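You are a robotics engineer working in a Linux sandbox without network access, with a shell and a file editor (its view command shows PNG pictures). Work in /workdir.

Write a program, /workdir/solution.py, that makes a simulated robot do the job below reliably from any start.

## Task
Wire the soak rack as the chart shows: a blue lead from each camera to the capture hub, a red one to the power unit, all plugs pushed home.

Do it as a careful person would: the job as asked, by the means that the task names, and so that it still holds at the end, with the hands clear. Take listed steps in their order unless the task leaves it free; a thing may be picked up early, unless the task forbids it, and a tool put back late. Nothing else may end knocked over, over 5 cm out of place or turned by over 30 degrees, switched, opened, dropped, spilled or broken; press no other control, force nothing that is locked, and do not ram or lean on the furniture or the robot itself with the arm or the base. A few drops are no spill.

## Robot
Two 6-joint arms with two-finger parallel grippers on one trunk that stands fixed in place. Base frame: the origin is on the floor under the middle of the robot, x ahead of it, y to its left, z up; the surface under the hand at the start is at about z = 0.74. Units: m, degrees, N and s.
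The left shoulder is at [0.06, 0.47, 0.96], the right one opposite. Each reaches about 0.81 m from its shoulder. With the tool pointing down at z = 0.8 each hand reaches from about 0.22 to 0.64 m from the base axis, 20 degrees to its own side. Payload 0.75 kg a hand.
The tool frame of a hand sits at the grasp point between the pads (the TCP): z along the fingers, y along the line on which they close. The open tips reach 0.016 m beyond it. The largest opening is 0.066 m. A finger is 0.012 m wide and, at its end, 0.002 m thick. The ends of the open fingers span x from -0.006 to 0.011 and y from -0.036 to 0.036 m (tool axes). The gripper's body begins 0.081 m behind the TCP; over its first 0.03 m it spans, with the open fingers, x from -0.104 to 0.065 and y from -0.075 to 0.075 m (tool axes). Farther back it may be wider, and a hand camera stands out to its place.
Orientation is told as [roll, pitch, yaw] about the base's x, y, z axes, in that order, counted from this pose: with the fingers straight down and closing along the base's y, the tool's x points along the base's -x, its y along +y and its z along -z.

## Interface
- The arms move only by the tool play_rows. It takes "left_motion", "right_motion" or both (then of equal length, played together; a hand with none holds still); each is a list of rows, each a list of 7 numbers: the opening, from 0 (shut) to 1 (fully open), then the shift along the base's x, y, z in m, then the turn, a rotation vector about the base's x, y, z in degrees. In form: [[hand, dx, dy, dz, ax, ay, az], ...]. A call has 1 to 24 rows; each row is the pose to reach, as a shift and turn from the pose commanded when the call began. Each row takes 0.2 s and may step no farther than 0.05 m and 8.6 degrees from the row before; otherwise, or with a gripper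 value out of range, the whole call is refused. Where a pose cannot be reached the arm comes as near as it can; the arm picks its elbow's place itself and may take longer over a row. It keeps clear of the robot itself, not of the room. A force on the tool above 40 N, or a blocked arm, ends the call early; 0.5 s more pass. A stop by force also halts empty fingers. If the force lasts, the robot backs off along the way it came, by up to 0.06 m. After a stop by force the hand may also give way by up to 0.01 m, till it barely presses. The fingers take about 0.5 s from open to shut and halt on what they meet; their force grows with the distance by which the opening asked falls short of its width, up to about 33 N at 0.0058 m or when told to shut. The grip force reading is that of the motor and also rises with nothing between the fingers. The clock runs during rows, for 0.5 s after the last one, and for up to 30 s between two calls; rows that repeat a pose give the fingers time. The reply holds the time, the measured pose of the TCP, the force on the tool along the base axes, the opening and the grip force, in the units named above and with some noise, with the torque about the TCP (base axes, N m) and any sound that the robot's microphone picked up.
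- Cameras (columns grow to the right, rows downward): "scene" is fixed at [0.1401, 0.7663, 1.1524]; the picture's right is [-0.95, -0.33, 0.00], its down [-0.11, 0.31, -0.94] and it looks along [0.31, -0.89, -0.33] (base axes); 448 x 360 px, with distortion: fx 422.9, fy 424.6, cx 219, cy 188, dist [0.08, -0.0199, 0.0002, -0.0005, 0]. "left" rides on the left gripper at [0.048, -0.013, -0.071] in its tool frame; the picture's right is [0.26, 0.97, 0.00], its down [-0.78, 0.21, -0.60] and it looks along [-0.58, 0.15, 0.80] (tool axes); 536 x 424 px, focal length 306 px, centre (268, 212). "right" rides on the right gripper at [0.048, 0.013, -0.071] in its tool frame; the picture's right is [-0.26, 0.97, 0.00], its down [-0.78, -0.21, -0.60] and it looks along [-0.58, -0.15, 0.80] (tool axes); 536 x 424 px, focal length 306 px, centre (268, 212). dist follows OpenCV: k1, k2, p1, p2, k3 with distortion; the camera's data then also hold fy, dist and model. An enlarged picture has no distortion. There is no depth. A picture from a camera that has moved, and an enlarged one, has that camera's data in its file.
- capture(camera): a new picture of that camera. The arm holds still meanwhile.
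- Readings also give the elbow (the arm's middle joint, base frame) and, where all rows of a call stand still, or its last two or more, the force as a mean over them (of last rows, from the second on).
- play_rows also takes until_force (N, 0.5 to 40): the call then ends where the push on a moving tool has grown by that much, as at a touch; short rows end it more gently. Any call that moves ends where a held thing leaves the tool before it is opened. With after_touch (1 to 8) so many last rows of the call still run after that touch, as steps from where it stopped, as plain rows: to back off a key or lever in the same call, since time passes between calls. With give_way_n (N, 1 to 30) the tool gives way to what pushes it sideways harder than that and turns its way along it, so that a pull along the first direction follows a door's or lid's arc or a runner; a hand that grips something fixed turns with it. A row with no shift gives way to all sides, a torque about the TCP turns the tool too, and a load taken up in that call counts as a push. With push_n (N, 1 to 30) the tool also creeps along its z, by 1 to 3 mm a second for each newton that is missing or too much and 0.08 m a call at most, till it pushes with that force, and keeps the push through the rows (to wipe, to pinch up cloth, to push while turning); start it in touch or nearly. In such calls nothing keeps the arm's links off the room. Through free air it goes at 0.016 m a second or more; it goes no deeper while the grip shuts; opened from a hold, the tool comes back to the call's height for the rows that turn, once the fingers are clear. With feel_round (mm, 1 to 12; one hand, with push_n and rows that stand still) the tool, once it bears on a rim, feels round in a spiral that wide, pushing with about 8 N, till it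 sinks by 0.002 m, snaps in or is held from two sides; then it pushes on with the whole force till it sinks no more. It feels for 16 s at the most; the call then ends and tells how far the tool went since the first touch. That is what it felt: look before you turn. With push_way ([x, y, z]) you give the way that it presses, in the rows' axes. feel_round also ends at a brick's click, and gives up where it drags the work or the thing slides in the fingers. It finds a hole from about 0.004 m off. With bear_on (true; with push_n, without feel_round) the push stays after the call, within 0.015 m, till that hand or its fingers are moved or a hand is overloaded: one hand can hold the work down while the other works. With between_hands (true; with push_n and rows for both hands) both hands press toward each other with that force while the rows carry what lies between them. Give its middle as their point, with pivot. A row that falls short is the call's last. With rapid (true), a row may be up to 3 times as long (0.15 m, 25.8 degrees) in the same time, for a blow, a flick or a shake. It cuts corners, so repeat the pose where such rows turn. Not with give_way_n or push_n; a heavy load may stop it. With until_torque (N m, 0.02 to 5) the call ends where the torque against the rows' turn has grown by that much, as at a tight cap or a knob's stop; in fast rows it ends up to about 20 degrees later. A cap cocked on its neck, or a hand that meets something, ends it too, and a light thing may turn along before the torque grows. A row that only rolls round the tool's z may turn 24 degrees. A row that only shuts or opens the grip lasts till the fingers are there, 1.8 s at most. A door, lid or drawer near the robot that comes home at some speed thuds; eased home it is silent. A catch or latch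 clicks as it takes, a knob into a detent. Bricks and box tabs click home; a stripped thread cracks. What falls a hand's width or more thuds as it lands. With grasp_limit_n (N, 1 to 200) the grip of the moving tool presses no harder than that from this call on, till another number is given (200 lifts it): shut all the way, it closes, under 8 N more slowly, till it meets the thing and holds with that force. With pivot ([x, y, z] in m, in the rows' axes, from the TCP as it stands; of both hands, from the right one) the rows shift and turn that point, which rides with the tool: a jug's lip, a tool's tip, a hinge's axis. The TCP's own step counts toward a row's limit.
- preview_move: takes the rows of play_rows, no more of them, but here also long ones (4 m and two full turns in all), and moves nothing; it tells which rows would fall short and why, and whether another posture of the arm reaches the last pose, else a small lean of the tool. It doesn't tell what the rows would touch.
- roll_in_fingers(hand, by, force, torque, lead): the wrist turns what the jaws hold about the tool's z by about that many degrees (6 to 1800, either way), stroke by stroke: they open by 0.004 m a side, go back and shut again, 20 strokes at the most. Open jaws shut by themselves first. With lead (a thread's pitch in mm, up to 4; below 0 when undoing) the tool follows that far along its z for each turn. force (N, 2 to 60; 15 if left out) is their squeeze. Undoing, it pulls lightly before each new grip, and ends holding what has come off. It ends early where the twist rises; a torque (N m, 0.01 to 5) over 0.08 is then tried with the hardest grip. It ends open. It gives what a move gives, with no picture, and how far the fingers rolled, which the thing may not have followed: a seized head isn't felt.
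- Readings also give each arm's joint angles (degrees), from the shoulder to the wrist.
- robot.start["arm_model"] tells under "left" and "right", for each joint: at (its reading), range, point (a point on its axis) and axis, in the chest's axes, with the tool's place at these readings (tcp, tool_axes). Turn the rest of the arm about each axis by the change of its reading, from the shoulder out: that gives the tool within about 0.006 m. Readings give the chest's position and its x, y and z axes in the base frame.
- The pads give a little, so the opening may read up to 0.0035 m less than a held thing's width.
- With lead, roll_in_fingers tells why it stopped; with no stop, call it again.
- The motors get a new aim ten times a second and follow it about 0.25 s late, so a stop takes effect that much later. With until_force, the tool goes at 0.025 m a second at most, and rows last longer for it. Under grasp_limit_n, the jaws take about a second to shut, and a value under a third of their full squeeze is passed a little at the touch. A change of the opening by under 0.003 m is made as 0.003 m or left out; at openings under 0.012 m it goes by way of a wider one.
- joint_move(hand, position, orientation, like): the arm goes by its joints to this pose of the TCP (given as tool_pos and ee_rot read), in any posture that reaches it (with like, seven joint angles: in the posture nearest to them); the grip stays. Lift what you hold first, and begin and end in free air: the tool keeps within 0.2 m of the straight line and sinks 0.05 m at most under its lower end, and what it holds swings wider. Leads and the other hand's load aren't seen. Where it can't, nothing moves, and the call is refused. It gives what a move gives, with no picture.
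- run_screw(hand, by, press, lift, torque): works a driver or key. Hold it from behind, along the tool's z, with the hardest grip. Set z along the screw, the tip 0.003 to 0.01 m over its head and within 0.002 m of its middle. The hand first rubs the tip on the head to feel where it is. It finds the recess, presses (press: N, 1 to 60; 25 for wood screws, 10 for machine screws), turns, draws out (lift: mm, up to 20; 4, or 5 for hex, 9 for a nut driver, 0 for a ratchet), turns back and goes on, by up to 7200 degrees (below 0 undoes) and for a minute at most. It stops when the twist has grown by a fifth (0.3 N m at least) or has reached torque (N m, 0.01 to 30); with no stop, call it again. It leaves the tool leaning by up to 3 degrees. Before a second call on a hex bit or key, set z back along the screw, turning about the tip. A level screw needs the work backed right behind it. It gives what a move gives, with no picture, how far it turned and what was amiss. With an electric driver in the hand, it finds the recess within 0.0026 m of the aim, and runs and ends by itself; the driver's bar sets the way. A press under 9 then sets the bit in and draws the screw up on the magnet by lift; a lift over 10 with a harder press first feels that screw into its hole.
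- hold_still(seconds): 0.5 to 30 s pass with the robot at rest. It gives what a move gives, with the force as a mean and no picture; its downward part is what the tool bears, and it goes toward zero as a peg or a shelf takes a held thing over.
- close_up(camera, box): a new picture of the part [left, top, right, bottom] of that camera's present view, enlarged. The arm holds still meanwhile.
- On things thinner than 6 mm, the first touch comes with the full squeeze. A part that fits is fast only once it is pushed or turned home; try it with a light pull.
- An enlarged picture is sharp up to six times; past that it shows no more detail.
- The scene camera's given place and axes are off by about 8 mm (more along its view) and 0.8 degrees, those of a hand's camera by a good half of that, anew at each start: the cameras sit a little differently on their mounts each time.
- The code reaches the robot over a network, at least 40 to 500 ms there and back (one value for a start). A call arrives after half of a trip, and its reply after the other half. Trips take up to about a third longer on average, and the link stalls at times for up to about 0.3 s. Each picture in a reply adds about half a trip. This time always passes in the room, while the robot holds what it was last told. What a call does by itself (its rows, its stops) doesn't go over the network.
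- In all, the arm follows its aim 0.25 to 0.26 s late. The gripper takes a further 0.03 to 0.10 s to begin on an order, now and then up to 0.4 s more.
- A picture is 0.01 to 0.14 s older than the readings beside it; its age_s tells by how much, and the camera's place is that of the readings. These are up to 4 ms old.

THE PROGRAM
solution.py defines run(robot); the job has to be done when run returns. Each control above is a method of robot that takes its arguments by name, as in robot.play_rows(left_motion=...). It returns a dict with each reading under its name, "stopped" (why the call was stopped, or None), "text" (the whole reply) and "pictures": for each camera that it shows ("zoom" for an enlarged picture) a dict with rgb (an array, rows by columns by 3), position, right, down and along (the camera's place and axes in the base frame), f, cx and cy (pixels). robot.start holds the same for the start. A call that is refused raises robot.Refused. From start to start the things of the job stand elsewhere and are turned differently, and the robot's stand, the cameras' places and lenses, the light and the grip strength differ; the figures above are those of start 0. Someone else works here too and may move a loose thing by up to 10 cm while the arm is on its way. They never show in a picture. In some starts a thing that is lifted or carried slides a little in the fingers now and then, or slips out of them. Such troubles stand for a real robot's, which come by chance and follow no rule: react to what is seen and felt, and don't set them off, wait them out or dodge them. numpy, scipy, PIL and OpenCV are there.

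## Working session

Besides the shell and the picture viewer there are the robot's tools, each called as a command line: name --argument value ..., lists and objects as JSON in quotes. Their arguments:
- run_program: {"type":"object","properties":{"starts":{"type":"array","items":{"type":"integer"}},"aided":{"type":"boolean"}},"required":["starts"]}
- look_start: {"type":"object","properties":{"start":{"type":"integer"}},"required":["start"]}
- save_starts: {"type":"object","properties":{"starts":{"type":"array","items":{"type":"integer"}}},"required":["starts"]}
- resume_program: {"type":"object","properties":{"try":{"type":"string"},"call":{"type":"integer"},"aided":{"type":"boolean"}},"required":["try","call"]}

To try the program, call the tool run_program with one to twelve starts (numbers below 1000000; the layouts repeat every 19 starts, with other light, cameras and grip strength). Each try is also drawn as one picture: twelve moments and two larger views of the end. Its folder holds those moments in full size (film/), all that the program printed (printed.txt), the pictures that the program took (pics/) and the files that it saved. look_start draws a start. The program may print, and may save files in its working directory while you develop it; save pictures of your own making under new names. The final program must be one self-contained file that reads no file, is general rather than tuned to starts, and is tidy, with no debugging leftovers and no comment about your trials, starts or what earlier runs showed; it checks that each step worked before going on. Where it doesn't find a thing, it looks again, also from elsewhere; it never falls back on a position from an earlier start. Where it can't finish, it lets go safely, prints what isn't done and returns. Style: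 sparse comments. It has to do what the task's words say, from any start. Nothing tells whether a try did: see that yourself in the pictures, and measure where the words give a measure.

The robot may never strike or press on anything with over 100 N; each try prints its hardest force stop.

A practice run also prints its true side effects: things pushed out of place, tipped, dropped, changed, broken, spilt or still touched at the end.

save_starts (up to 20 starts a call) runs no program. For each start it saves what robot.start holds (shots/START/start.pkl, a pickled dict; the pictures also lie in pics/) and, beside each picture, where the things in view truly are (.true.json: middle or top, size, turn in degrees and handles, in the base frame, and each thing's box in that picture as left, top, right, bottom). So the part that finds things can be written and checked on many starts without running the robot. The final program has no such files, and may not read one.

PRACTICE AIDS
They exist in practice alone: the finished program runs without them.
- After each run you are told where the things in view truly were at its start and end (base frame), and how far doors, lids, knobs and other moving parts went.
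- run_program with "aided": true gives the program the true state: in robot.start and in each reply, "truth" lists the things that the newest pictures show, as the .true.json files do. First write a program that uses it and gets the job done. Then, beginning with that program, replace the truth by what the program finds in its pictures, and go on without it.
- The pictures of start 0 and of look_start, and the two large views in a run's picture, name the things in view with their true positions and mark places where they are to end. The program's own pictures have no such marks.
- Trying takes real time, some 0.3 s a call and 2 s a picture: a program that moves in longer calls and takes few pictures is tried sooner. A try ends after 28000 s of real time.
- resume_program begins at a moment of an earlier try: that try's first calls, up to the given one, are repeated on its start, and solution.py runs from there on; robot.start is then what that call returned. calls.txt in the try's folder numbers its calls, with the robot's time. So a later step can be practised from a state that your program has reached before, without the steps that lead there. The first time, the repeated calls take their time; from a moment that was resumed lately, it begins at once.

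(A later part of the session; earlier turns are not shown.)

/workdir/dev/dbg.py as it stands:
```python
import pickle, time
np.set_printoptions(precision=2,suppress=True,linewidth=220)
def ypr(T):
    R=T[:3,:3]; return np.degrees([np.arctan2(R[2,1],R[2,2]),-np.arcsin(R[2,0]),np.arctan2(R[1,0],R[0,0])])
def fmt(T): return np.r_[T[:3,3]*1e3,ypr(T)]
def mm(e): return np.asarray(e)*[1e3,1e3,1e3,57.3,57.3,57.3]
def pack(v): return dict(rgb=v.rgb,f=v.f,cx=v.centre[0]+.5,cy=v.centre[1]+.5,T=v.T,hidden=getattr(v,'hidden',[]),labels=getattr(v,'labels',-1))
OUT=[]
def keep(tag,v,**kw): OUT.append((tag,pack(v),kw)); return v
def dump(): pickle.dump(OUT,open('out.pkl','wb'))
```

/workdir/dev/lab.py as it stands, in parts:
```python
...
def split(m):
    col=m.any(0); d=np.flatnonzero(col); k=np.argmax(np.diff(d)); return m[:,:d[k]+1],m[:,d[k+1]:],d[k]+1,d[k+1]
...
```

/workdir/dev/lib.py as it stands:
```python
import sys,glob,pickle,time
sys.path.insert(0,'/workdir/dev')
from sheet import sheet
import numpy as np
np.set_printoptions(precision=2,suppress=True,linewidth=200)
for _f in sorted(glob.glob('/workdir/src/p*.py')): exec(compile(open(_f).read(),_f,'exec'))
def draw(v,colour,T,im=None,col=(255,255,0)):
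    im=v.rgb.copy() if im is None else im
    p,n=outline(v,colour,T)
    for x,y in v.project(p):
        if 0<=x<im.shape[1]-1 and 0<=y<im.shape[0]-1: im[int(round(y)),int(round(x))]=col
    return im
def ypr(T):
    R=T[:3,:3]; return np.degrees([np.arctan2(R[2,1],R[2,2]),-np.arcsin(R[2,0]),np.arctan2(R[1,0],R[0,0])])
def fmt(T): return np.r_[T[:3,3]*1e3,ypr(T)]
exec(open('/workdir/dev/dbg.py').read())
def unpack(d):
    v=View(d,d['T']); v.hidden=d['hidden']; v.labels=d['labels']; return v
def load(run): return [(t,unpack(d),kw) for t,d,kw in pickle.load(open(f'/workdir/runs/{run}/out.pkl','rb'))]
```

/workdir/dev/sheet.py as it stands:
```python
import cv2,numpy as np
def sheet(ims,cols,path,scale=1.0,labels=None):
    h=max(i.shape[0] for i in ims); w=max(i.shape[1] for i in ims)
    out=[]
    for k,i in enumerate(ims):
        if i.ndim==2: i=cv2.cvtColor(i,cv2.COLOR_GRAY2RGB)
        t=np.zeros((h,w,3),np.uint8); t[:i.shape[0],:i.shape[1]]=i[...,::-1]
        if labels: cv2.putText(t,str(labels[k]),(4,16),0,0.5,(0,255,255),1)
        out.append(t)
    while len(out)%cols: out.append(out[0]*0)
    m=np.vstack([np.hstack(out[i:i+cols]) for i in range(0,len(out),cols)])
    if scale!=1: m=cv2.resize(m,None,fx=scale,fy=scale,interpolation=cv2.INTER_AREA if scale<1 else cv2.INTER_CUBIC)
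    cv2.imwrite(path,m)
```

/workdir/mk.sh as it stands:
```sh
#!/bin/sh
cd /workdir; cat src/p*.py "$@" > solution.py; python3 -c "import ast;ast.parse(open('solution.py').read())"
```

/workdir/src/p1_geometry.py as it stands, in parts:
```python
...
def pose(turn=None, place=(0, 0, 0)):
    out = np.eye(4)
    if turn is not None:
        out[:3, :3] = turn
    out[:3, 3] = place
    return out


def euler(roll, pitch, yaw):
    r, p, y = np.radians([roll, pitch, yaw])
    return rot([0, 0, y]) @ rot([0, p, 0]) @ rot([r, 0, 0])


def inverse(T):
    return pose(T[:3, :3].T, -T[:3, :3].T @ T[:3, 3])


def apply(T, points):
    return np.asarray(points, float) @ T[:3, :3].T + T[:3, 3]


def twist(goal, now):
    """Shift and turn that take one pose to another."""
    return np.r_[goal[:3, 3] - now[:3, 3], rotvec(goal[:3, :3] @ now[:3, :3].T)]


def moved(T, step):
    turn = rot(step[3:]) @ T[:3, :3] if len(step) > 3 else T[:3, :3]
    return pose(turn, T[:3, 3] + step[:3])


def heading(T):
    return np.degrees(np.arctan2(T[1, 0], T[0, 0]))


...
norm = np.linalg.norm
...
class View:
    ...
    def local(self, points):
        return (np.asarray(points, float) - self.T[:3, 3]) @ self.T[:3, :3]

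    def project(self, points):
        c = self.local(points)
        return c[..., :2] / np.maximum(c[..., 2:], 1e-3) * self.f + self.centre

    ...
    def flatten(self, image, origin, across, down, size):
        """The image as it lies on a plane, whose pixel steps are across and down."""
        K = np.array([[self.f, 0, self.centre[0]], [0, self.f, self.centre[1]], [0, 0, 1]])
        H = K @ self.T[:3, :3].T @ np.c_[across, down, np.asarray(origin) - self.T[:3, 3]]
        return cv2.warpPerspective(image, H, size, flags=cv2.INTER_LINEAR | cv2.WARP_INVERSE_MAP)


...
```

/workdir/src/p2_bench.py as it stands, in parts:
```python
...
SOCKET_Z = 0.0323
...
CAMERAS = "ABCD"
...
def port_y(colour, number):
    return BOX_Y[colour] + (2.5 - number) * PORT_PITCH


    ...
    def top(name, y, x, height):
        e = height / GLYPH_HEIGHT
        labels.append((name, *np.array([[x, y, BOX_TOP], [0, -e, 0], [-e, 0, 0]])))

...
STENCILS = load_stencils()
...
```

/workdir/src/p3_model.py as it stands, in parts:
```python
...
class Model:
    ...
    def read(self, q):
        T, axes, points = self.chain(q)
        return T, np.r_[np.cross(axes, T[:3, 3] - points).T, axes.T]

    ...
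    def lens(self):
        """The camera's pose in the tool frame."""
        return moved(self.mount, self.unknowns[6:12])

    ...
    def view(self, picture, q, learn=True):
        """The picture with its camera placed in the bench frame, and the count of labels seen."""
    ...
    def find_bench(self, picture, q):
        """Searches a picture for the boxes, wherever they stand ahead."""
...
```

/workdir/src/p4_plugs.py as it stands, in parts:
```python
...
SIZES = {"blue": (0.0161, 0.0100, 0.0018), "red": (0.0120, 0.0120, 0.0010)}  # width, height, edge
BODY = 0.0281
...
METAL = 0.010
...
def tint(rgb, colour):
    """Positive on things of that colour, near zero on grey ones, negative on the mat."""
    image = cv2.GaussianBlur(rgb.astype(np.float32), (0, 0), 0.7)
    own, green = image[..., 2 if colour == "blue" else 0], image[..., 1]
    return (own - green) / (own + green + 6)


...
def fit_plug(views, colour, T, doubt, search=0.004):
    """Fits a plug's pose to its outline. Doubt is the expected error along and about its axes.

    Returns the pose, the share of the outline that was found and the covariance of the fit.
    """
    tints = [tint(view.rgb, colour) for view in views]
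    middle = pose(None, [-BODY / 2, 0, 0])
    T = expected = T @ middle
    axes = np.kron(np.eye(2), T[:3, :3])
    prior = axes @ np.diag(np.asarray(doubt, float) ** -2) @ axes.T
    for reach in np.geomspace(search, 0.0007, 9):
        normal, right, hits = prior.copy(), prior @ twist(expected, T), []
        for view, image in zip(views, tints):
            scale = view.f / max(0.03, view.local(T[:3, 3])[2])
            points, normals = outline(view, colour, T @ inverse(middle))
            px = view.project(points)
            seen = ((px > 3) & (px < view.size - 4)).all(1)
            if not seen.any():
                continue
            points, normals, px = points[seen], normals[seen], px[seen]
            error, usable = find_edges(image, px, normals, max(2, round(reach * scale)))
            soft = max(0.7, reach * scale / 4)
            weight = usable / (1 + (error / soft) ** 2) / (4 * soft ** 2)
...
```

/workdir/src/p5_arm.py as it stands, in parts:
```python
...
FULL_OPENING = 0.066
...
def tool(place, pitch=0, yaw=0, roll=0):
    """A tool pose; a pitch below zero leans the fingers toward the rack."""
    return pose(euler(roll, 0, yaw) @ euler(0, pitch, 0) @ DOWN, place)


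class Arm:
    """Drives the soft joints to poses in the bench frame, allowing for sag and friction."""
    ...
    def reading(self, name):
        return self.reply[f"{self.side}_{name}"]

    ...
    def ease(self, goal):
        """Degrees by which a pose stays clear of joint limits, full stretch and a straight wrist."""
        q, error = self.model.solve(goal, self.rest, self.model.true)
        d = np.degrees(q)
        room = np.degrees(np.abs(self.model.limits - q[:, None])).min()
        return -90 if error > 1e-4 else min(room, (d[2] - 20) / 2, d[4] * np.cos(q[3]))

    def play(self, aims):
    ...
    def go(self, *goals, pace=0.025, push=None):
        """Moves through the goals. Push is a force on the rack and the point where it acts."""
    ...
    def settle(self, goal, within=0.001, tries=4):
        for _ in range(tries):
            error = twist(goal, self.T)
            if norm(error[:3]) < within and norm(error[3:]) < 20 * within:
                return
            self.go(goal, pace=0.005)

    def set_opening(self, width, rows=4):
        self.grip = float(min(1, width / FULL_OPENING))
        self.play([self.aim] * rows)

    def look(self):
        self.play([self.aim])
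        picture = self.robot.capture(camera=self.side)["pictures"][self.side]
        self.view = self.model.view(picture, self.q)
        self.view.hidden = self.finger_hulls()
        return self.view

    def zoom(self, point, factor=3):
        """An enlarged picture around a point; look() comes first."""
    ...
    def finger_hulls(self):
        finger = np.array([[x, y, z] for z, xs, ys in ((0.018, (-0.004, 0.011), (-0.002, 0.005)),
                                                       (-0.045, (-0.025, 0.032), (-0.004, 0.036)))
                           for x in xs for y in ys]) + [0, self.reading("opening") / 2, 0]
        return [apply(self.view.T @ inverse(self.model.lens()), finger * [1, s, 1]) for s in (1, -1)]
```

View /workdir/v/a.png

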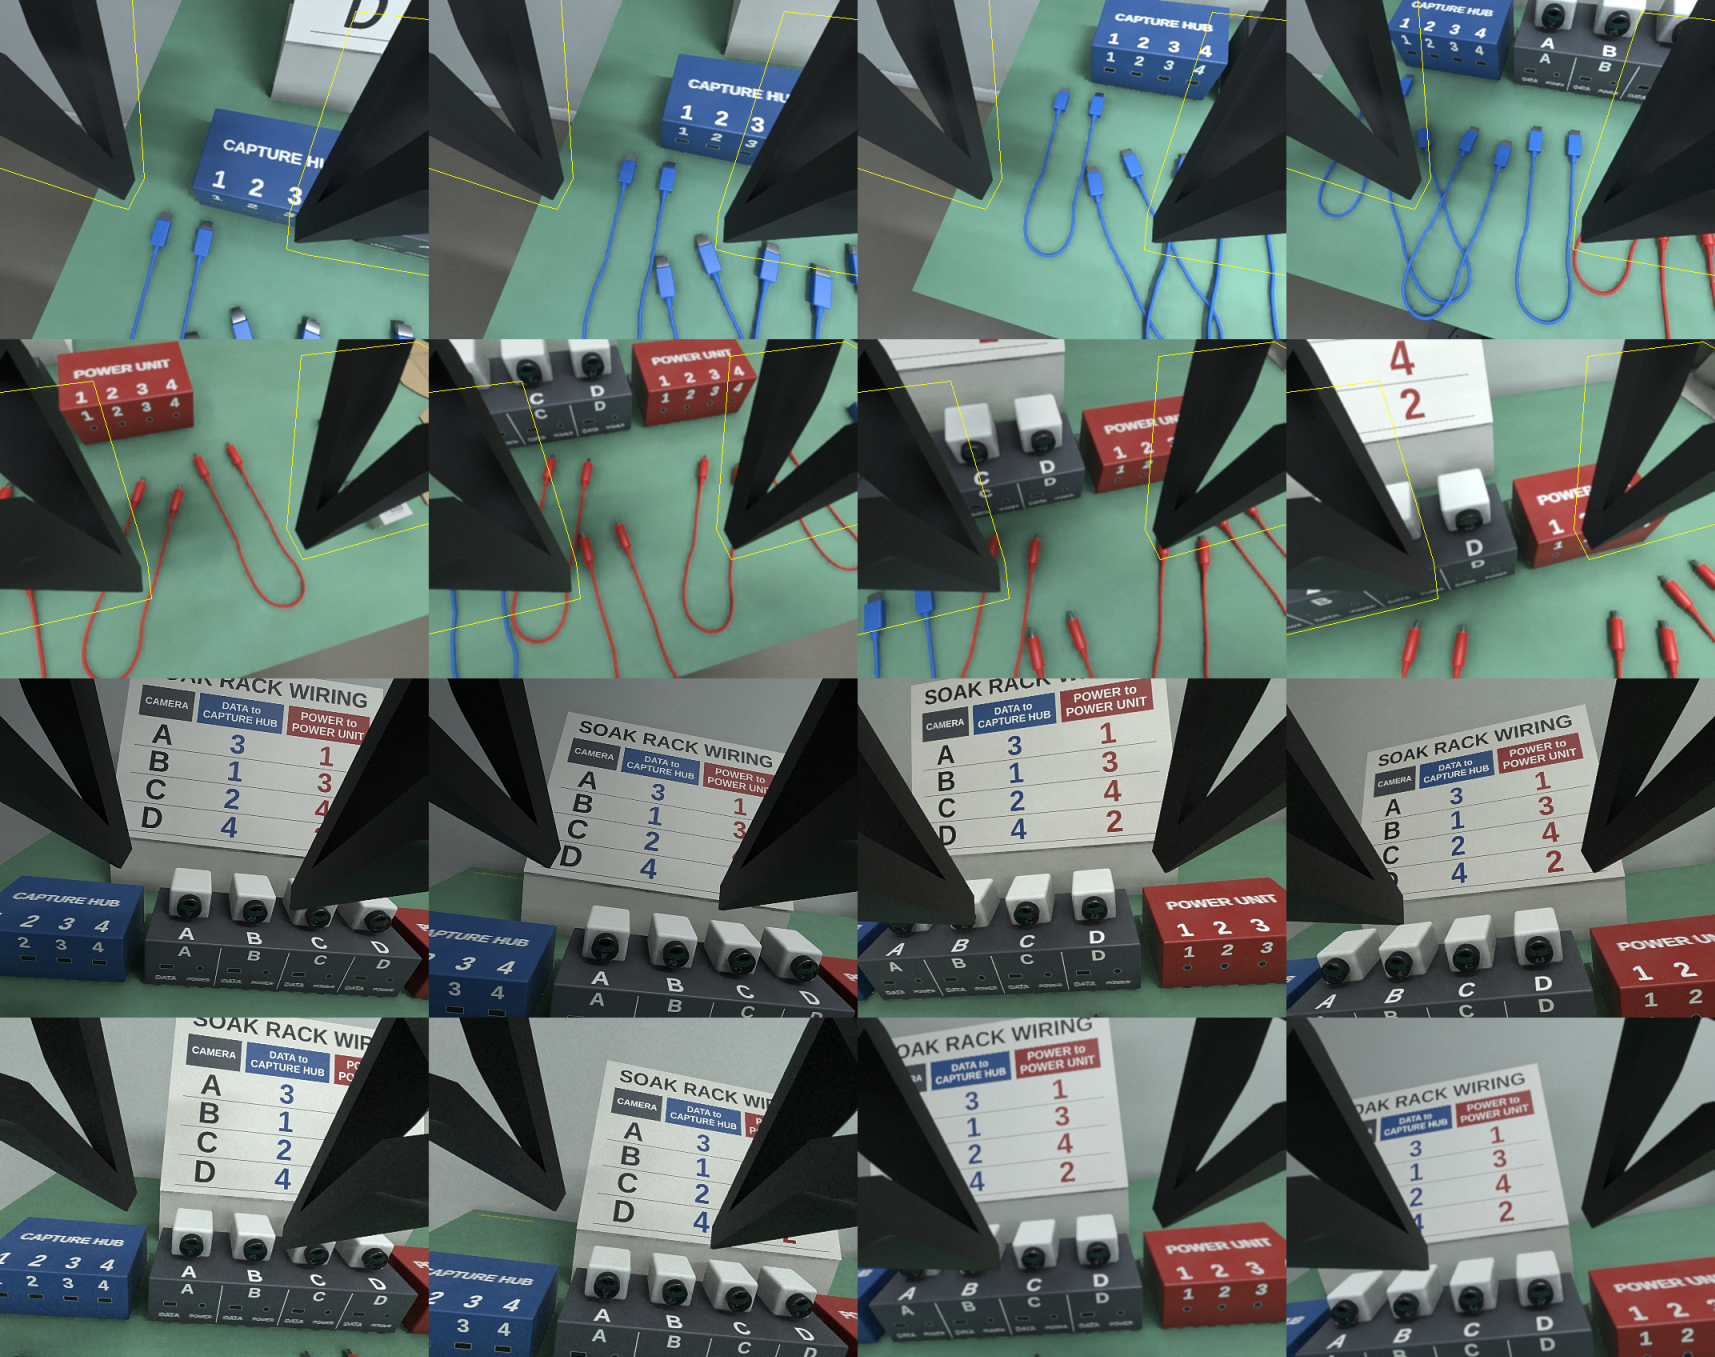

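```bash
cd /workdir; cat > dev/c3.py <<'E'
from lib import *
from scipy.optimize import least_squares
# locate the chart plane: blobs of the blue column in rectified views
ims=[]
for s in (0,1,4,14):
    V=[v for t,v,kw in load(f'010_start{s}') if t=='chart']
    def cost(x,show=False):
        F=[];M=[]
        for v in V:
            a=([x[0]+0.2*np.sin(x[1]),0.2,0.15+0.2*np.cos(x[1])],[0,-0.001,0],[-0.001*np.sin(x[1]),0,-0.001*np.cos(x[1])],(400,240))
            f=v.flatten(v.rgb,*a); 
            if show: ims.append(f)
            t=v.flatten(np.maximum(tint(v.rgb,'blue'),tint(v.rgb,'red')),*a)
            F.append(cv2.GaussianBlur(np.clip(t-0.05,0,0.2)[:,130:330],(0,0),2.5))
        F=np.array(F); m=F.sum(0); return -(m**2).sum()/(F**2).sum()
    best=min(((cost((x,np.radians(a))),x,a) for x in np.arange(0.14,0.26,0.005) for a in range(5,36,3)))
    from scipy.optimize import minimize
    o=minimize(cost,[best[1],np.radians(best[2])],method='Nelder-Mead',options=dict(xatol=2e-4,fatol=1e-4))
    print(s,best,o.x[0],np.degrees(o.x[1]),o.fun); cost(o.x,True)
sheet(ims,4,'v/a.png',1)
E
python3 dev/c3.py
```

```text
0 (np.float32(-3.8998997), np.float64(0.19500000000000006), 29) 0.19444297224283222 29.617216354608537 -3.901499032974243
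1 (np.float32(-3.8697705), np.float64(0.20000000000000007), 29) 0.19918940305709848 28.92658688426017 -3.8716671466827393
4 (np.float32(-3.9057446), np.float64(0.17500000000000004), 29) 0.17297560766339296 30.076209124922745 -3.9115304946899414
14 (np.float32(-3.9594874), np.float64(0.19500000000000006), 29) 0.19470929718017588 29.769007110595695 -3.9668095111846924
```

View /workdir/v/a.png

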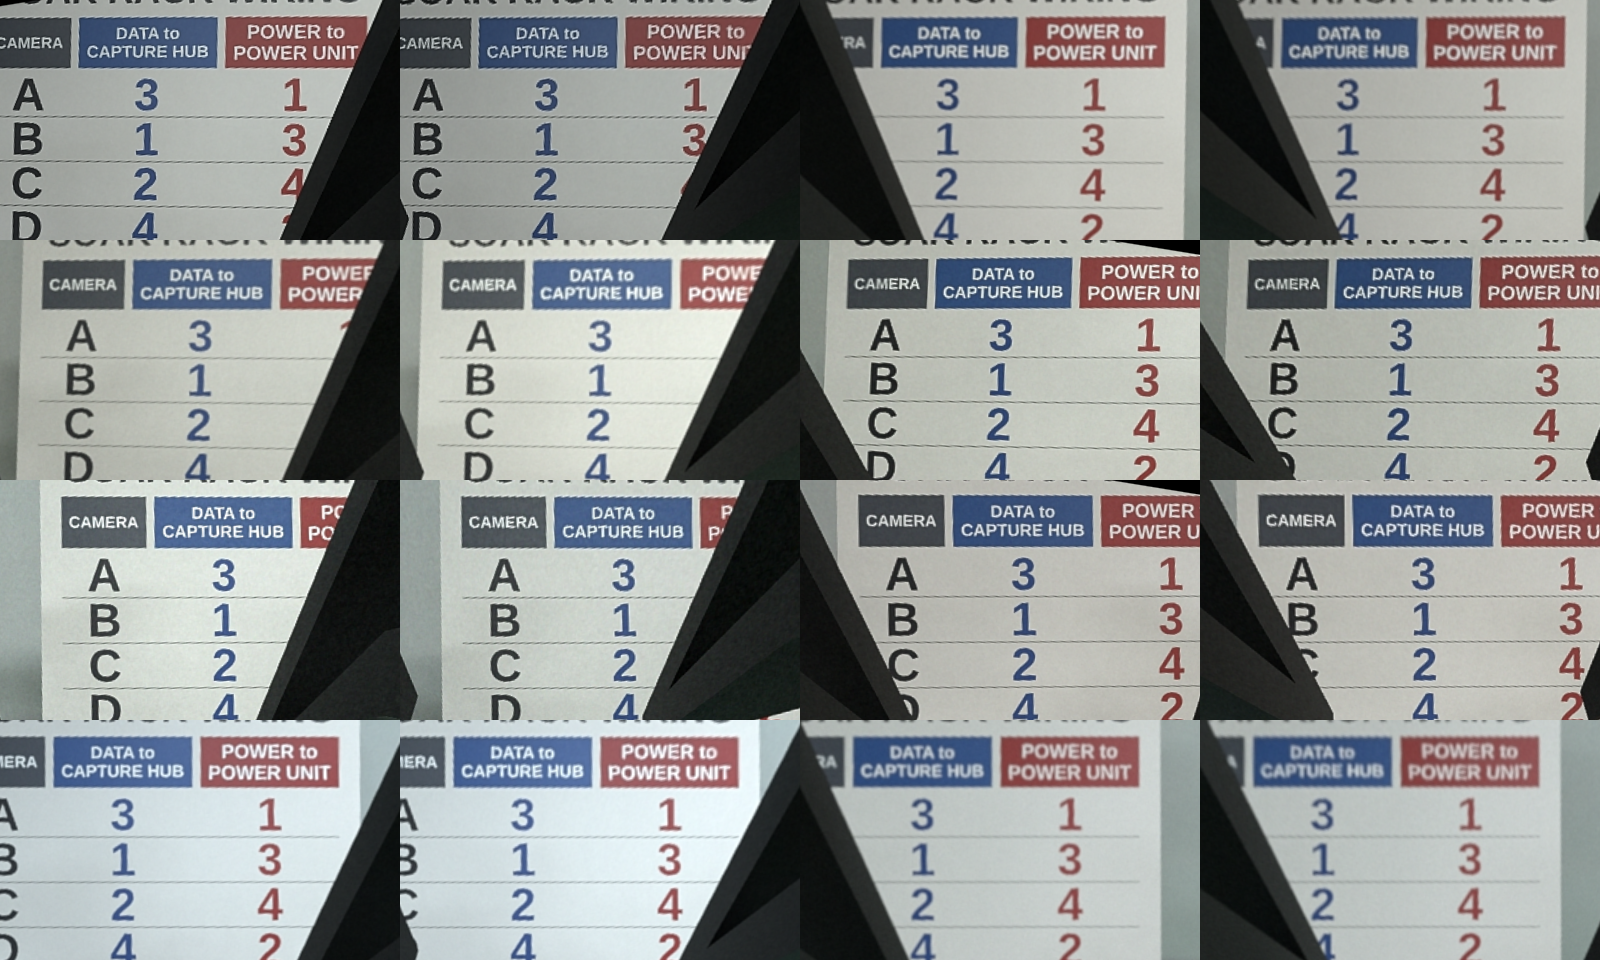

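```bash
cd /workdir; python3 - <<'E'
s=open('src/p5_arm.py').read()
s=s.replace("(-0.045, (-0.025, 0.032), (-0.004, 0.036))","(-0.062, (-0.028, 0.034), (-0.003, 0.045))")
open('src/p5_arm.py','w').write(s)
s=open('src/p4_plugs.py').read()
s=s.rstrip()+'''


def lying(colour, x, y, yaw):
    """Pose of a plug that lies on the table with the middle of its body at x, y."""
    return pose(euler(0, 0, yaw), [x, y, SIZES[colour][1] / 2]) @ pose(None, [BODY / 2, 0, 0])


def middle(T):
    return apply(T, [-BODY / 2, 0, 0])


def plug_stencils(colour):
    x, y = np.mgrid[32:-33:-1, 32:-33:-1] * 0.001
    half = SIZES[colour][0] / 2
    stencils = []
    for a in np.radians(np.arange(0, 360, 10)):
        along, aside = x * np.cos(a) + y * np.sin(a), np.abs(y * np.cos(a) - x * np.sin(a))
        body = (np.abs(along) < BODY / 2) & (aside < half)
        neck = (along < -BODY / 2) & (along > -0.028) & (aside < 0.0025)
        nose = (along > 0.018) & (along < 0.026) & (aside < 0.004)
        flanks = (np.abs(along) < 0.021) & (np.abs(aside - half - 0.005) < 0.002)
        stencils.append(sum(weight * part / part.sum() for weight, part in
                            ((0.7, body), (0.3, neck), (-0.2, nose), (-0.6, flanks))))
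    return np.array(stencils, np.float32)


PLUG_STENCILS = {colour: plug_stencils(colour) for colour in SIZES}
PLAN_CORNER, PLAN_SIZE = np.array([0.03, 0.58]), (1160, 430)


def plan_view(view, image, height=0.005):
    """The image as a plan of the table, at a millimetre a pixel with the rack at the top."""
    return view.flatten(image, [*PLAN_CORNER, height], [0, -0.001, 0], [-0.001, 0, 0], PLAN_SIZE)


def unhidden(view, hulls=()):
    """Mask of the pixels that the fingers and the given convex things leave free."""
    free = np.ones(view.size[::-1], np.float32)
    for hull in [*view.hidden, *hulls]:
        if view.local(hull)[:, 2].max() > 0.02:
            cv2.fillConvexPoly(free, cv2.convexHull(view.project(hull).astype(np.int32)), 0)
    return free


def find_plugs(view, colour, hulls=()):
    """Loose plugs in a view, each with the share of its outline that was found."""
    image = np.clip(tint(view.rgb, colour) / 0.16, 0, 1) * unhidden(view, hulls)
    plan = plan_view(view, image.astype(np.float32))
    plan[:36] = plan[-33:] = plan[:, :33] = plan[:, -33:] = 0
    depth = cv2.distanceTransform((plan > 0.5).astype(np.uint8), cv2.DIST_L2, 5)
    rows, columns = np.nonzero((depth[::2, ::2] > 4.4) & (depth[::2, ::2] < 16))
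    if not len(rows):
        return []
    windows = np.lib.stride_tricks.sliding_window_view(plan, (65, 65))
    stencils = PLUG_STENCILS[colour].reshape(36, -1)
    scores = windows[2 * rows - 32, 2 * columns - 32].reshape(len(rows), -1) @ stencils.T
    places = PLAN_CORNER - 0.002 * np.c_[rows, columns]
    found = []
    for _ in range(14):
        k, turn = np.unravel_index(np.argmax(scores), scores.shape)
        if scores[k, turn] < 0.5:
            break
        fits = [fit_plug([view], colour, lying(colour, *places[k], 10 * turn + flip),
                         [0.006, 0.004, 0.001, 0.05, 0.05, 0.2], 0.005)[:2]
                for flip in (0, 180) if scores[k, (turn + flip // 10) % 36] > scores[k, turn] - 0.2]
        T, share = max(fits, key=lambda fit: fit[1])
        scores[norm(places - places[k], axis=1) < 0.011] = 0
        if share > 0.42 and all(norm(middle(T) - middle(other)) > 0.01 for other, _ in found):
            found.append((T, share))
    return found


# The chart

def read_chart(view):
    """The columns of the chart that a view shows whole, each from top to bottom."""
    down = -0.001 * euler(0, 30, 0)[:, 2]
    flat = view.flatten(view.rgb, [0.19, 0.35, 0.15] - 170 * down, [0, -0.001, 0], down, (700, 280))
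    ink = 255 - flat.min(2).astype(np.float32)
    columns = {}
    for column, names in (("camera", CAMERAS), ("blue", "1234"), ("red", "1234")):
        best = 0.72
        for scale in (0.92, 0.98, 1.04, 1.1):
            scores = {}
            for name in names:
                stencil = cv2.resize(STENCILS[name][3:-3], None, fx=scale, fy=scale)
                h, w = stencil.shape
                padded = np.pad(ink, ((h // 2, h), (w // 2, w)), "edge")
                score = cv2.matchTemplate(padded, cv2.GaussianBlur(stencil, (0, 0), 1),
                                          cv2.TM_CCOEFF_NORMED)[:280, :700]
                if column != "camera":
                    score *= cv2.blur(tint(flat, column), (21, 29)) > 0.05
                scores[name] = cv2.dilate(score, np.ones((9, 11)))
            pitch = round(44 * scale)
            for order in itertools.permutations(names):
                score = np.min([scores[name][k * pitch:280 - (3 - k) * pitch]
                                for k, name in enumerate(order)], 0).max()
                if score > best:
                    best, columns[column] = score, order
    return columns


'''
s=s.replace('''    middle = pose(None, [-BODY / 2, 0, 0])
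    T = expected = T @ middle''','''    centre = pose(None, [-BODY / 2, 0, 0])
    T = expected = T @ centre''').replace('T @ inverse(middle)','T @ inverse(centre)')
open('src/p4_plugs.py','w').write(s)
E
cat > dev/t6.py <<'E'
from lib import *
ims=[]
for s in (0,1,4,14):
    O=load(f'010_start{s}')
    t0=time.time()
    print([{k:''.join(x) for k,x in read_chart(v).items()} for t,v,kw in O if t=='chart'],time.time()-t0)
    t0=time.time(); D=[]; acc=0; W=1e-9
    for t,v,kw in O:
        if t!='survey': continue
        for c in SIZES:
            D+=[(c,T,sh) for T,sh in find_plugs(v,c)]
        gx,gy=np.mgrid[:430,:1160]; P=np.dstack([0.03-gx*.001,.58-gy*.001,0*gx]); d=norm(P-v.T[:3,3],axis=2)
        w=(plan_view(v,cv2.erode(np.pad(unhidden(v)[1:-1,1:-1],1),np.ones((3,3))))>.99)*(0.25/d)**20
        acc=acc+plan_view(v,v.rgb,0.003)*w[...,None]; W=W+w
    im=(acc/W[...,None]).astype(np.uint8)
    print(s,time.time()-t0,len(D),np.sort([d[2] for d in D]))
    for c,T,sh in D:
        p=[tuple(((PLAN_CORNER-apply(T,[x,0,0])[:2])*1000)[::-1].astype(int).tolist()) for x in(-BODY,0.01)]
        cv2.arrowedLine(im,*p,(255,255,0) if sh>.6 else (255,0,255),1)
    ims.append(im[:,100:1060])
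sheet(ims,2,'v/a.png',1)
E
python3 dev/t6.py
```

```text
[{'camera': 'ABCD', 'blue': '3124'}, {'camera': 'ABCD', 'blue': '3124'}, {'blue': '3124', 'red': '1342'}, {'red': '1342'}] 1.112863540649414
0 1.2488539218902588 53 [0.43 0.47 0.47 0.48 0.49 0.5  0.51 0.58 0.58 0.59 0.6  0.6  0.8  0.83 0.87 0.87 0.87 0.88 0.88 0.88 0.88 0.89 0.89 0.89 0.89 0.89 0.95 0.97 0.97 0.98 0.98 0.98 0.98 0.99 0.99 0.99 0.99 1.   1.   1.   1.   1.   1.
 1.   1.   1.   1.   1.   1.   1.   1.   1.   1.  ]
[{'camera': 'ABCD'}, {'camera': 'ABCD'}, {'blue': '3124', 'red': '1342'}, {'blue': '3124', 'red': '1342'}] 0.891446590423584
1 1.4519190788269043 65 [0.42 0.46 0.47 0.52 0.54 0.54 0.55 0.62 0.69 0.71 0.74 0.8  0.82 0.85 0.86 0.88 0.88 0.88 0.89 0.89 0.89 0.89 0.89 0.89 0.89 0.9  0.9  0.9  0.9  0.9  0.91 0.91 0.92 0.93 0.96 0.97 0.97 0.97 0.97 0.97 0.98 0.98 0.98
 0.98 0.98 0.99 0.99 0.99 0.99 1.   1.   1.   1.   1.   1.   1.   1.   1.   1.   1.   1.   1.   1.   1.   1.  ]
[{'camera': 'ABCD', 'blue': '3124'}, {'camera': 'ABCD', 'blue': '3124'}, {'blue': '3124', 'red': '1342'}, {'blue': '3124'}] 0.8606793880462646
4 1.2811720371246338 52 [0.47 0.48 0.48 0.51 0.52 0.59 0.79 0.81 0.85 0.85 0.86 0.86 0.86 0.87 0.87 0.88 0.88 0.88 0.88 0.89 0.89 0.89 0.89 0.9  0.9  0.9  0.9  0.9  0.91 0.91 0.91 0.91 0.97 0.97 0.97 0.97 0.98 0.98 0.98 0.99 1.   1.   1.
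 1.   1.   1.   1.   1.   1.   1.   1.   1.  ]
[{'blue': '3124', 'red': '1342'}, {'blue': '3124'}, {'blue': '2134', 'red': '1342'}, {'red': '1342'}] 0.856342077255249
14 1.114927053451538 52 [0.45 0.48 0.49 0.5  0.51 0.52 0.53 0.53 0.55 0.59 0.6  0.61 0.61 0.75 0.78 0.81 0.84 0.85 0.85 0.85 0.85 0.86 0.86 0.87 0.87 0.87 0.88 0.95 0.96 0.96 0.97 0.99 1.   1.   1.   1.   1.   1.   1.   1.   1.   1.   1.
 1.   1.   1.   1.   1.   1.   1.   1.   1.  ]
```

View /workdir/v/a.png

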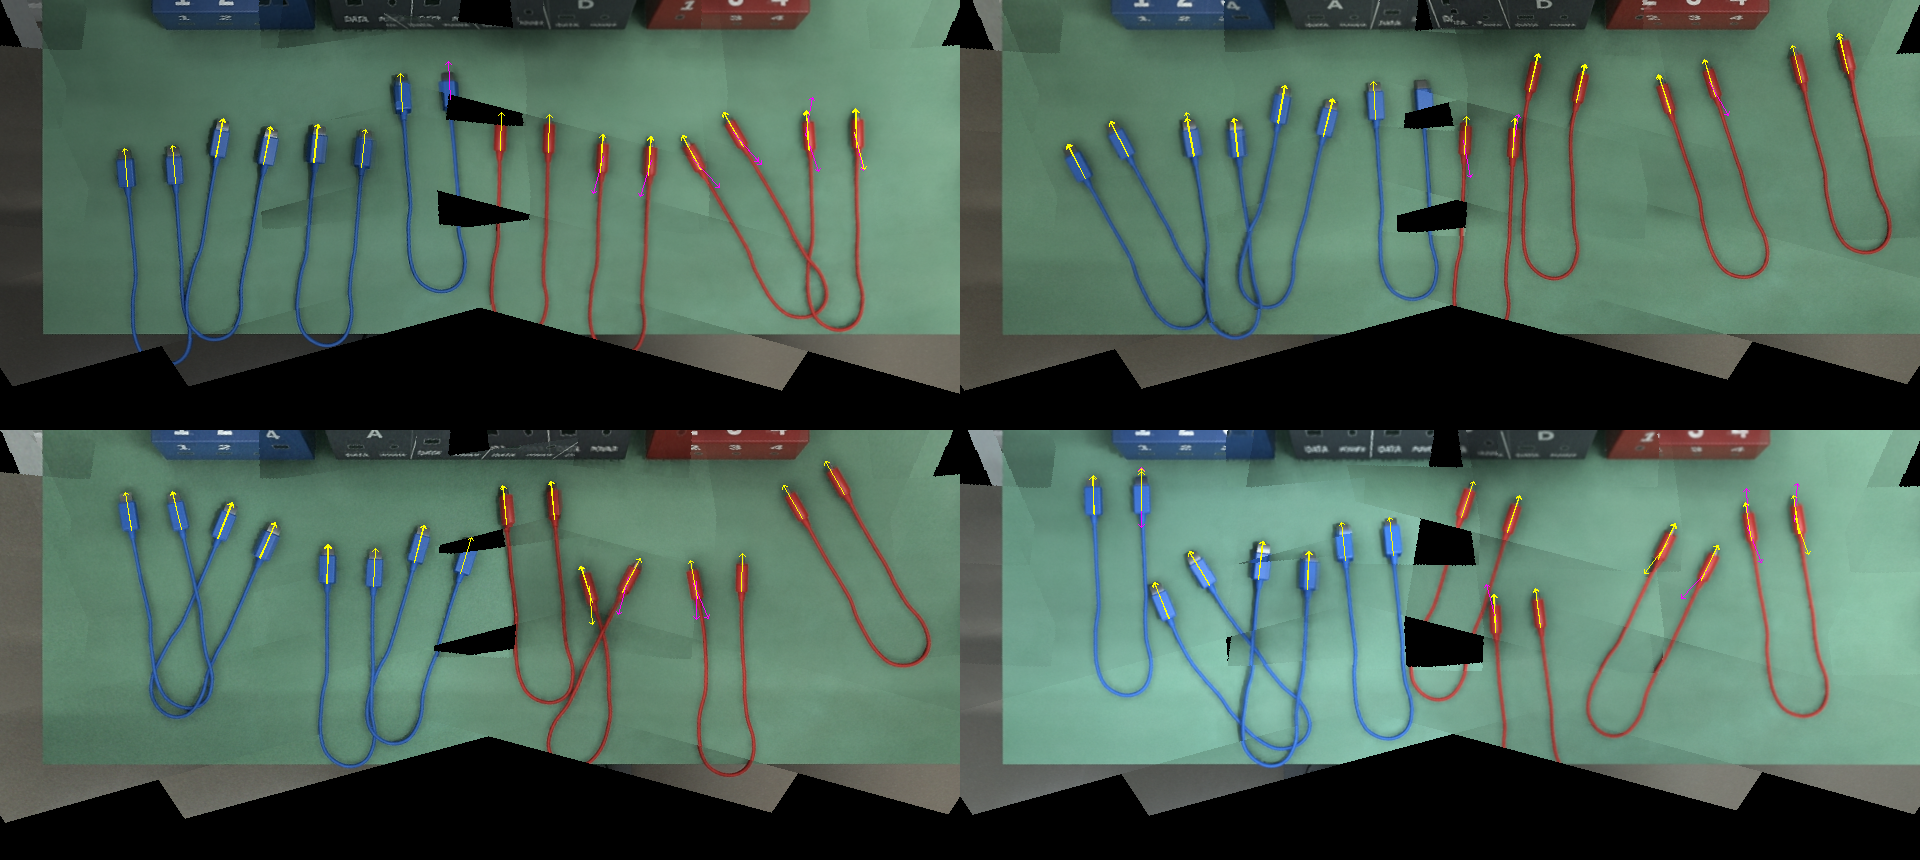

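```bash
cd /workdir; cat >> dev/dbg.py <<'E'
LOGF=[]
def log(*a):
    if not LOGF: LOGF.append(open('log.txt','w'))
    print(*a,file=LOGF[0],flush=True)
def extra(r):
    return [l for l in r['text'].split('\n') if l and not l.startswith(('right_','left_','chest','time'))]
E
cat > dev/e7.py <<'E'
def grasp_pose(T,colour,pitch):
    G=tool([0,0,0],pitch,heading(T))
    tip=apply(T,[-0.0145,0,0]); tip[2]=0.0008-0.0053*np.sin(np.radians(pitch))
    return pose(G[:3,:3],tip-G[:3,:3]@[0.003,0,0.016])
def calibrate(a):
    s=a.sign
    a.go(tool([0.38,s*0.15,0.93]))
    a.play([a.aim]); p=a.robot.capture(camera=a.side)['pictures'][a.side]
    a.model.find_bench(p,a.q); a.look(); V=[]
    for P,pitch,yaw,roll in [([-0.13,0.12,0.13],-15,-35,0),([-0.10,0.15,0.10],-20,0,20),([-0.11,0.20,0.12],-10,-10,-25),([-0.10,0.22,0.10],-5,35,0),
            ([-0.11,0.30,0.20],15,0,0),([-0.21,0.26,0.20],15,0,0),([-0.21,0.12,0.20],10,-20,0)]:
        g=tool(np.array(P)*[1,s,1],pitch,yaw*s,roll*s)
        if a.ease(g)<2: continue
        a.go(g); V.append(a.look())
    return V[-3:]
def work(a,colour,T,y,pitch,off=(0,0)):
    G=grasp_pose(T,colour,pitch); a.grip=(SIZES[colour][0]+0.018)/FULL_OPENING
    a.go(moved(G,np.array([0,0,.07])),moved(G,np.array([0,0,0.03])))
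    a.look(); z=keep('pre',a.zoom(middle(T)))
    T2,sh,_=fit_plug([z],colour,T,[.004,.004,.001,.05,.05,.1]); log('pre',fmt(T),fmt(T2),sh); T=T2
    G=grasp_pose(T,colour,pitch)
    log('down',mm(a.go(moved(G,np.array([0,0,0.008])),pace=0.01)),mm(a.go(G,pace=0.004)))
    a.settle(G,0.0008); log('at',mm(twist(G,a.T)))
    guess=inverse(a.T)@T
    a.set_opening(0); log('shut',a.reading('opening'),a.reading('grasp_force'),mm(twist(G,a.T)))
    up=moved(G,np.array([-0.01,0,0.04,*(G[:3,1]*np.radians(15))]))
    a.go(moved(G,np.array([0,0,0.015])),up,pace=0.012)
    a.look(); tl=a.view.T@inverse(a.model.lens()); z=a.zoom(middle(tl@guess))
    P,sh,cov=fit_plug([z],colour,tl@guess,[.002,.002,.002,.03,.05,.03],0.003); keep('held',z,colour=colour,T=P); held=inverse(tl)@P
    log('held',fmt(inverse(guess)@held),sh,mm(np.sqrt(np.diag(cov))),a.reading('opening'))
    def at(d,dz=0): return pose(None,[d-METAL,y+off[0],SOCKET_Z+off[1]+dz])@inverse(held)
    def where(): return fmt(inverse(pose(None,[-METAL,y,SOCKET_Z]))@a.T@held)
    log('ease',a.ease(at(0)),a.ease(at(0.01)))
    a.go(at(-0.035,0.03),pace=0.02); a.go(at(-0.020),pace=0.008); log('near',where())
    a.go(at(-0.014),pace=0.003); log('near',where()); v=keep('near',a.look()); log('  labels',v.labels,where())
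    tl=a.view.T@inverse(a.model.lens()); z=a.zoom(middle(tl@held))
    P,sh,cov=fit_plug([z],colour,tl@held,[.001,.001,.001,.02,.02,.02],0.002); keep('held',z,colour=colour,T=P); log('again',fmt(inverse(tl@held)@P),sh)
    for d in(-0.009,-0.005,-0.002,0.001,0.003):
        a.go(at(d),pace=0.002); log('  step',d,where(),a.reading('ft_force'),np.degrees(a.q))
    F=0
    try:
      for k in range(22):
        d=where()[0]/1e3
        a.go(at(d+0.0015),pace=0.002,push=(F,[0,y,SOCKET_Z])); w=where(); log('  push',F,w,a.reading('ft_force'),extra(a.reply))
        if w[0]/1e3-d<0.0007: F+=3
        if F>24 or abs(a.reading('ft_force')[0])>33: break
      d=where()[0]/1e3; a.go(at(d),pace=0.002,push=(0,[0,y,SOCKET_Z])); log('unload',where(),a.reading('ft_force'))
    except Failed as e: log(e)
    v=keep('in',a.look()); tl=a.view.T@inverse(a.model.lens()); z=a.zoom(middle(tl@held))
    P,sh,cov=fit_plug([z],colour,tl@held,[.003,.001,.001,.02,.05,.02],0.003); keep('held',z,colour=colour,T=P); log('after',fmt(inverse(tl@held)@P),sh)
    a.set_opening(SIZES[colour][0]+0.008); log('open',where())
    a.go(moved(a.T,np.array([-0.005,0,0.03])),pace=0.01); a.grip=1
    a.go(tool([-0.045,y,0.10],-5,-10*a.sign)); a.look(); S=pose(None,[0,y,SOCKET_Z]); z=a.zoom(middle(S))
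    P,sh,cov=fit_plug([z],colour,S,[.005,.001,.001,.02,.02,.02],0.005); keep('seated',z,colour=colour,T=P); log('seated',fmt(inverse(S)@P),sh,a.view.labels)
def run(robot):
    A=[Arm(robot,s) for s in('left','right')]
    try:
        for a in A: a.go(tool([0.30,a.sign*0.40,1.0]))
        for a,colour in zip(A,SIZES):
            V=calibrate(a); D=[d for v in V for d in find_plugs(v,colour) if d[1]>.8]
            for yy,n in((0.26,2),(0.16,3)):
                T=min(D,key=lambda d:abs(d[0][1,3]-a.sign*yy))[0]
                D=[d for d in D if norm(d[0][:3,3]-T[:3,3])>0.02]
                log('====',colour); work(a,colour,T,port_y(colour,n),-22)
            a.go(tool([-0.22,a.sign*0.42,0.26]))
    finally: dump()
E
cat > dev/show.py <<'E'
from lib import *
O=load(sys.argv[1]); cols=int(sys.argv[2]); sc=float(sys.argv[3]); sel=eval(sys.argv[4]) if len(sys.argv)>4 else range(len(O))
if isinstance(sel,str): sel=[i for i,o in enumerate(O) if o[0].startswith(sel)]
ims=[];lab=[]
for i in sel:
    t,v,kw=O[i]; im=(255*(v.rgb/255.)**0.75).astype(np.uint8)
    if kw.get('T') is not None: draw(v,kw['colour'],kw['T'],im)
    ims.append(im[::-1,::-1]); lab.append(f'{i} {t}')
sheet(ims,cols,'/workdir/v/a.png',sc,lab)
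E
./mk.sh dev/dbg.py dev/e7.py
```

```text
(no output)
```

run_program --starts '[0]'

```text
start 0: the program ran to its end; ended at 421 s after 241 calls; force stops 1, the hardest at 40 N; side effects: none; picture: runs/011_start0/film.png
truly, at the start (base frame, m): data lead middle [0.278, 0.262, 0.742]; data plug middle [0.39, 0.294, 0.745], turned -85.0 degrees; data plug middle [0.393, 0.246, 0.745], turned -86.0 degrees; data lead middle [0.304, 0.198, 0.743]; data plug middle [0.42, 0.201, 0.745], turned -100.0 degrees; data plug middle [0.412, 0.154, 0.745], turned -101.0 degrees; data lead middle [0.298, 0.092, 0.742]; data plug middle [0.414, 0.105, 0.745], turned -96.0 degrees; data plug middle [0.409, 0.057, 0.745], turned -96.0 degrees; data lead middle [0.352, -0.014, 0.742]; data plug middle [0.464, 0.018, 0.745], turned -86.0 degrees; data plug middle [0.467, -0.03, 0.745], turned -86.0 degrees; power lead middle [0.311, -0.1, 0.742]; power plug middle [0.426, -0.081, 0.746], turned -92.0 degrees; power plug middle [0.424, -0.128, 0.746], turned -92.0 degrees; power lead middle [0.289, -0.199, 0.742]
truly, at the end (base frame, m): data lead middle [0.278, 0.263, 0.742]; data plug middle [0.39, 0.294, 0.745], turned -85.0 degrees; data plug middle [0.393, 0.246, 0.745], turned -87.0 degrees; data lead middle [0.377, 0.228, 0.751]; data plug middle [0.518, 0.198, 0.772], turned -93.0 degrees; data plug middle [0.412, 0.154, 0.745], turned -101.0 degrees; data lead middle [0.369, 0.153, 0.751]; data plug middle [0.518, 0.164, 0.772], turned -93.0 degrees; data plug middle [0.41, 0.057, 0.745], turned -104.0 degrees; data lead middle [0.352, -0.014, 0.742]; data plug middle [0.464, 0.018, 0.745], turned -86.0 degrees; data plug middle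 [0.467, -0.03, 0.745], turned -86.0 degrees; power lead middle [0.311, -0.1, 0.742]; power plug middle [0.426, -0.081, 0.746], turned -92.0 degrees; power plug middle [0.424, -0.128, 0.746], turned -92.0 degrees; power lead middle [0.37, -0.297, 0.752]
```

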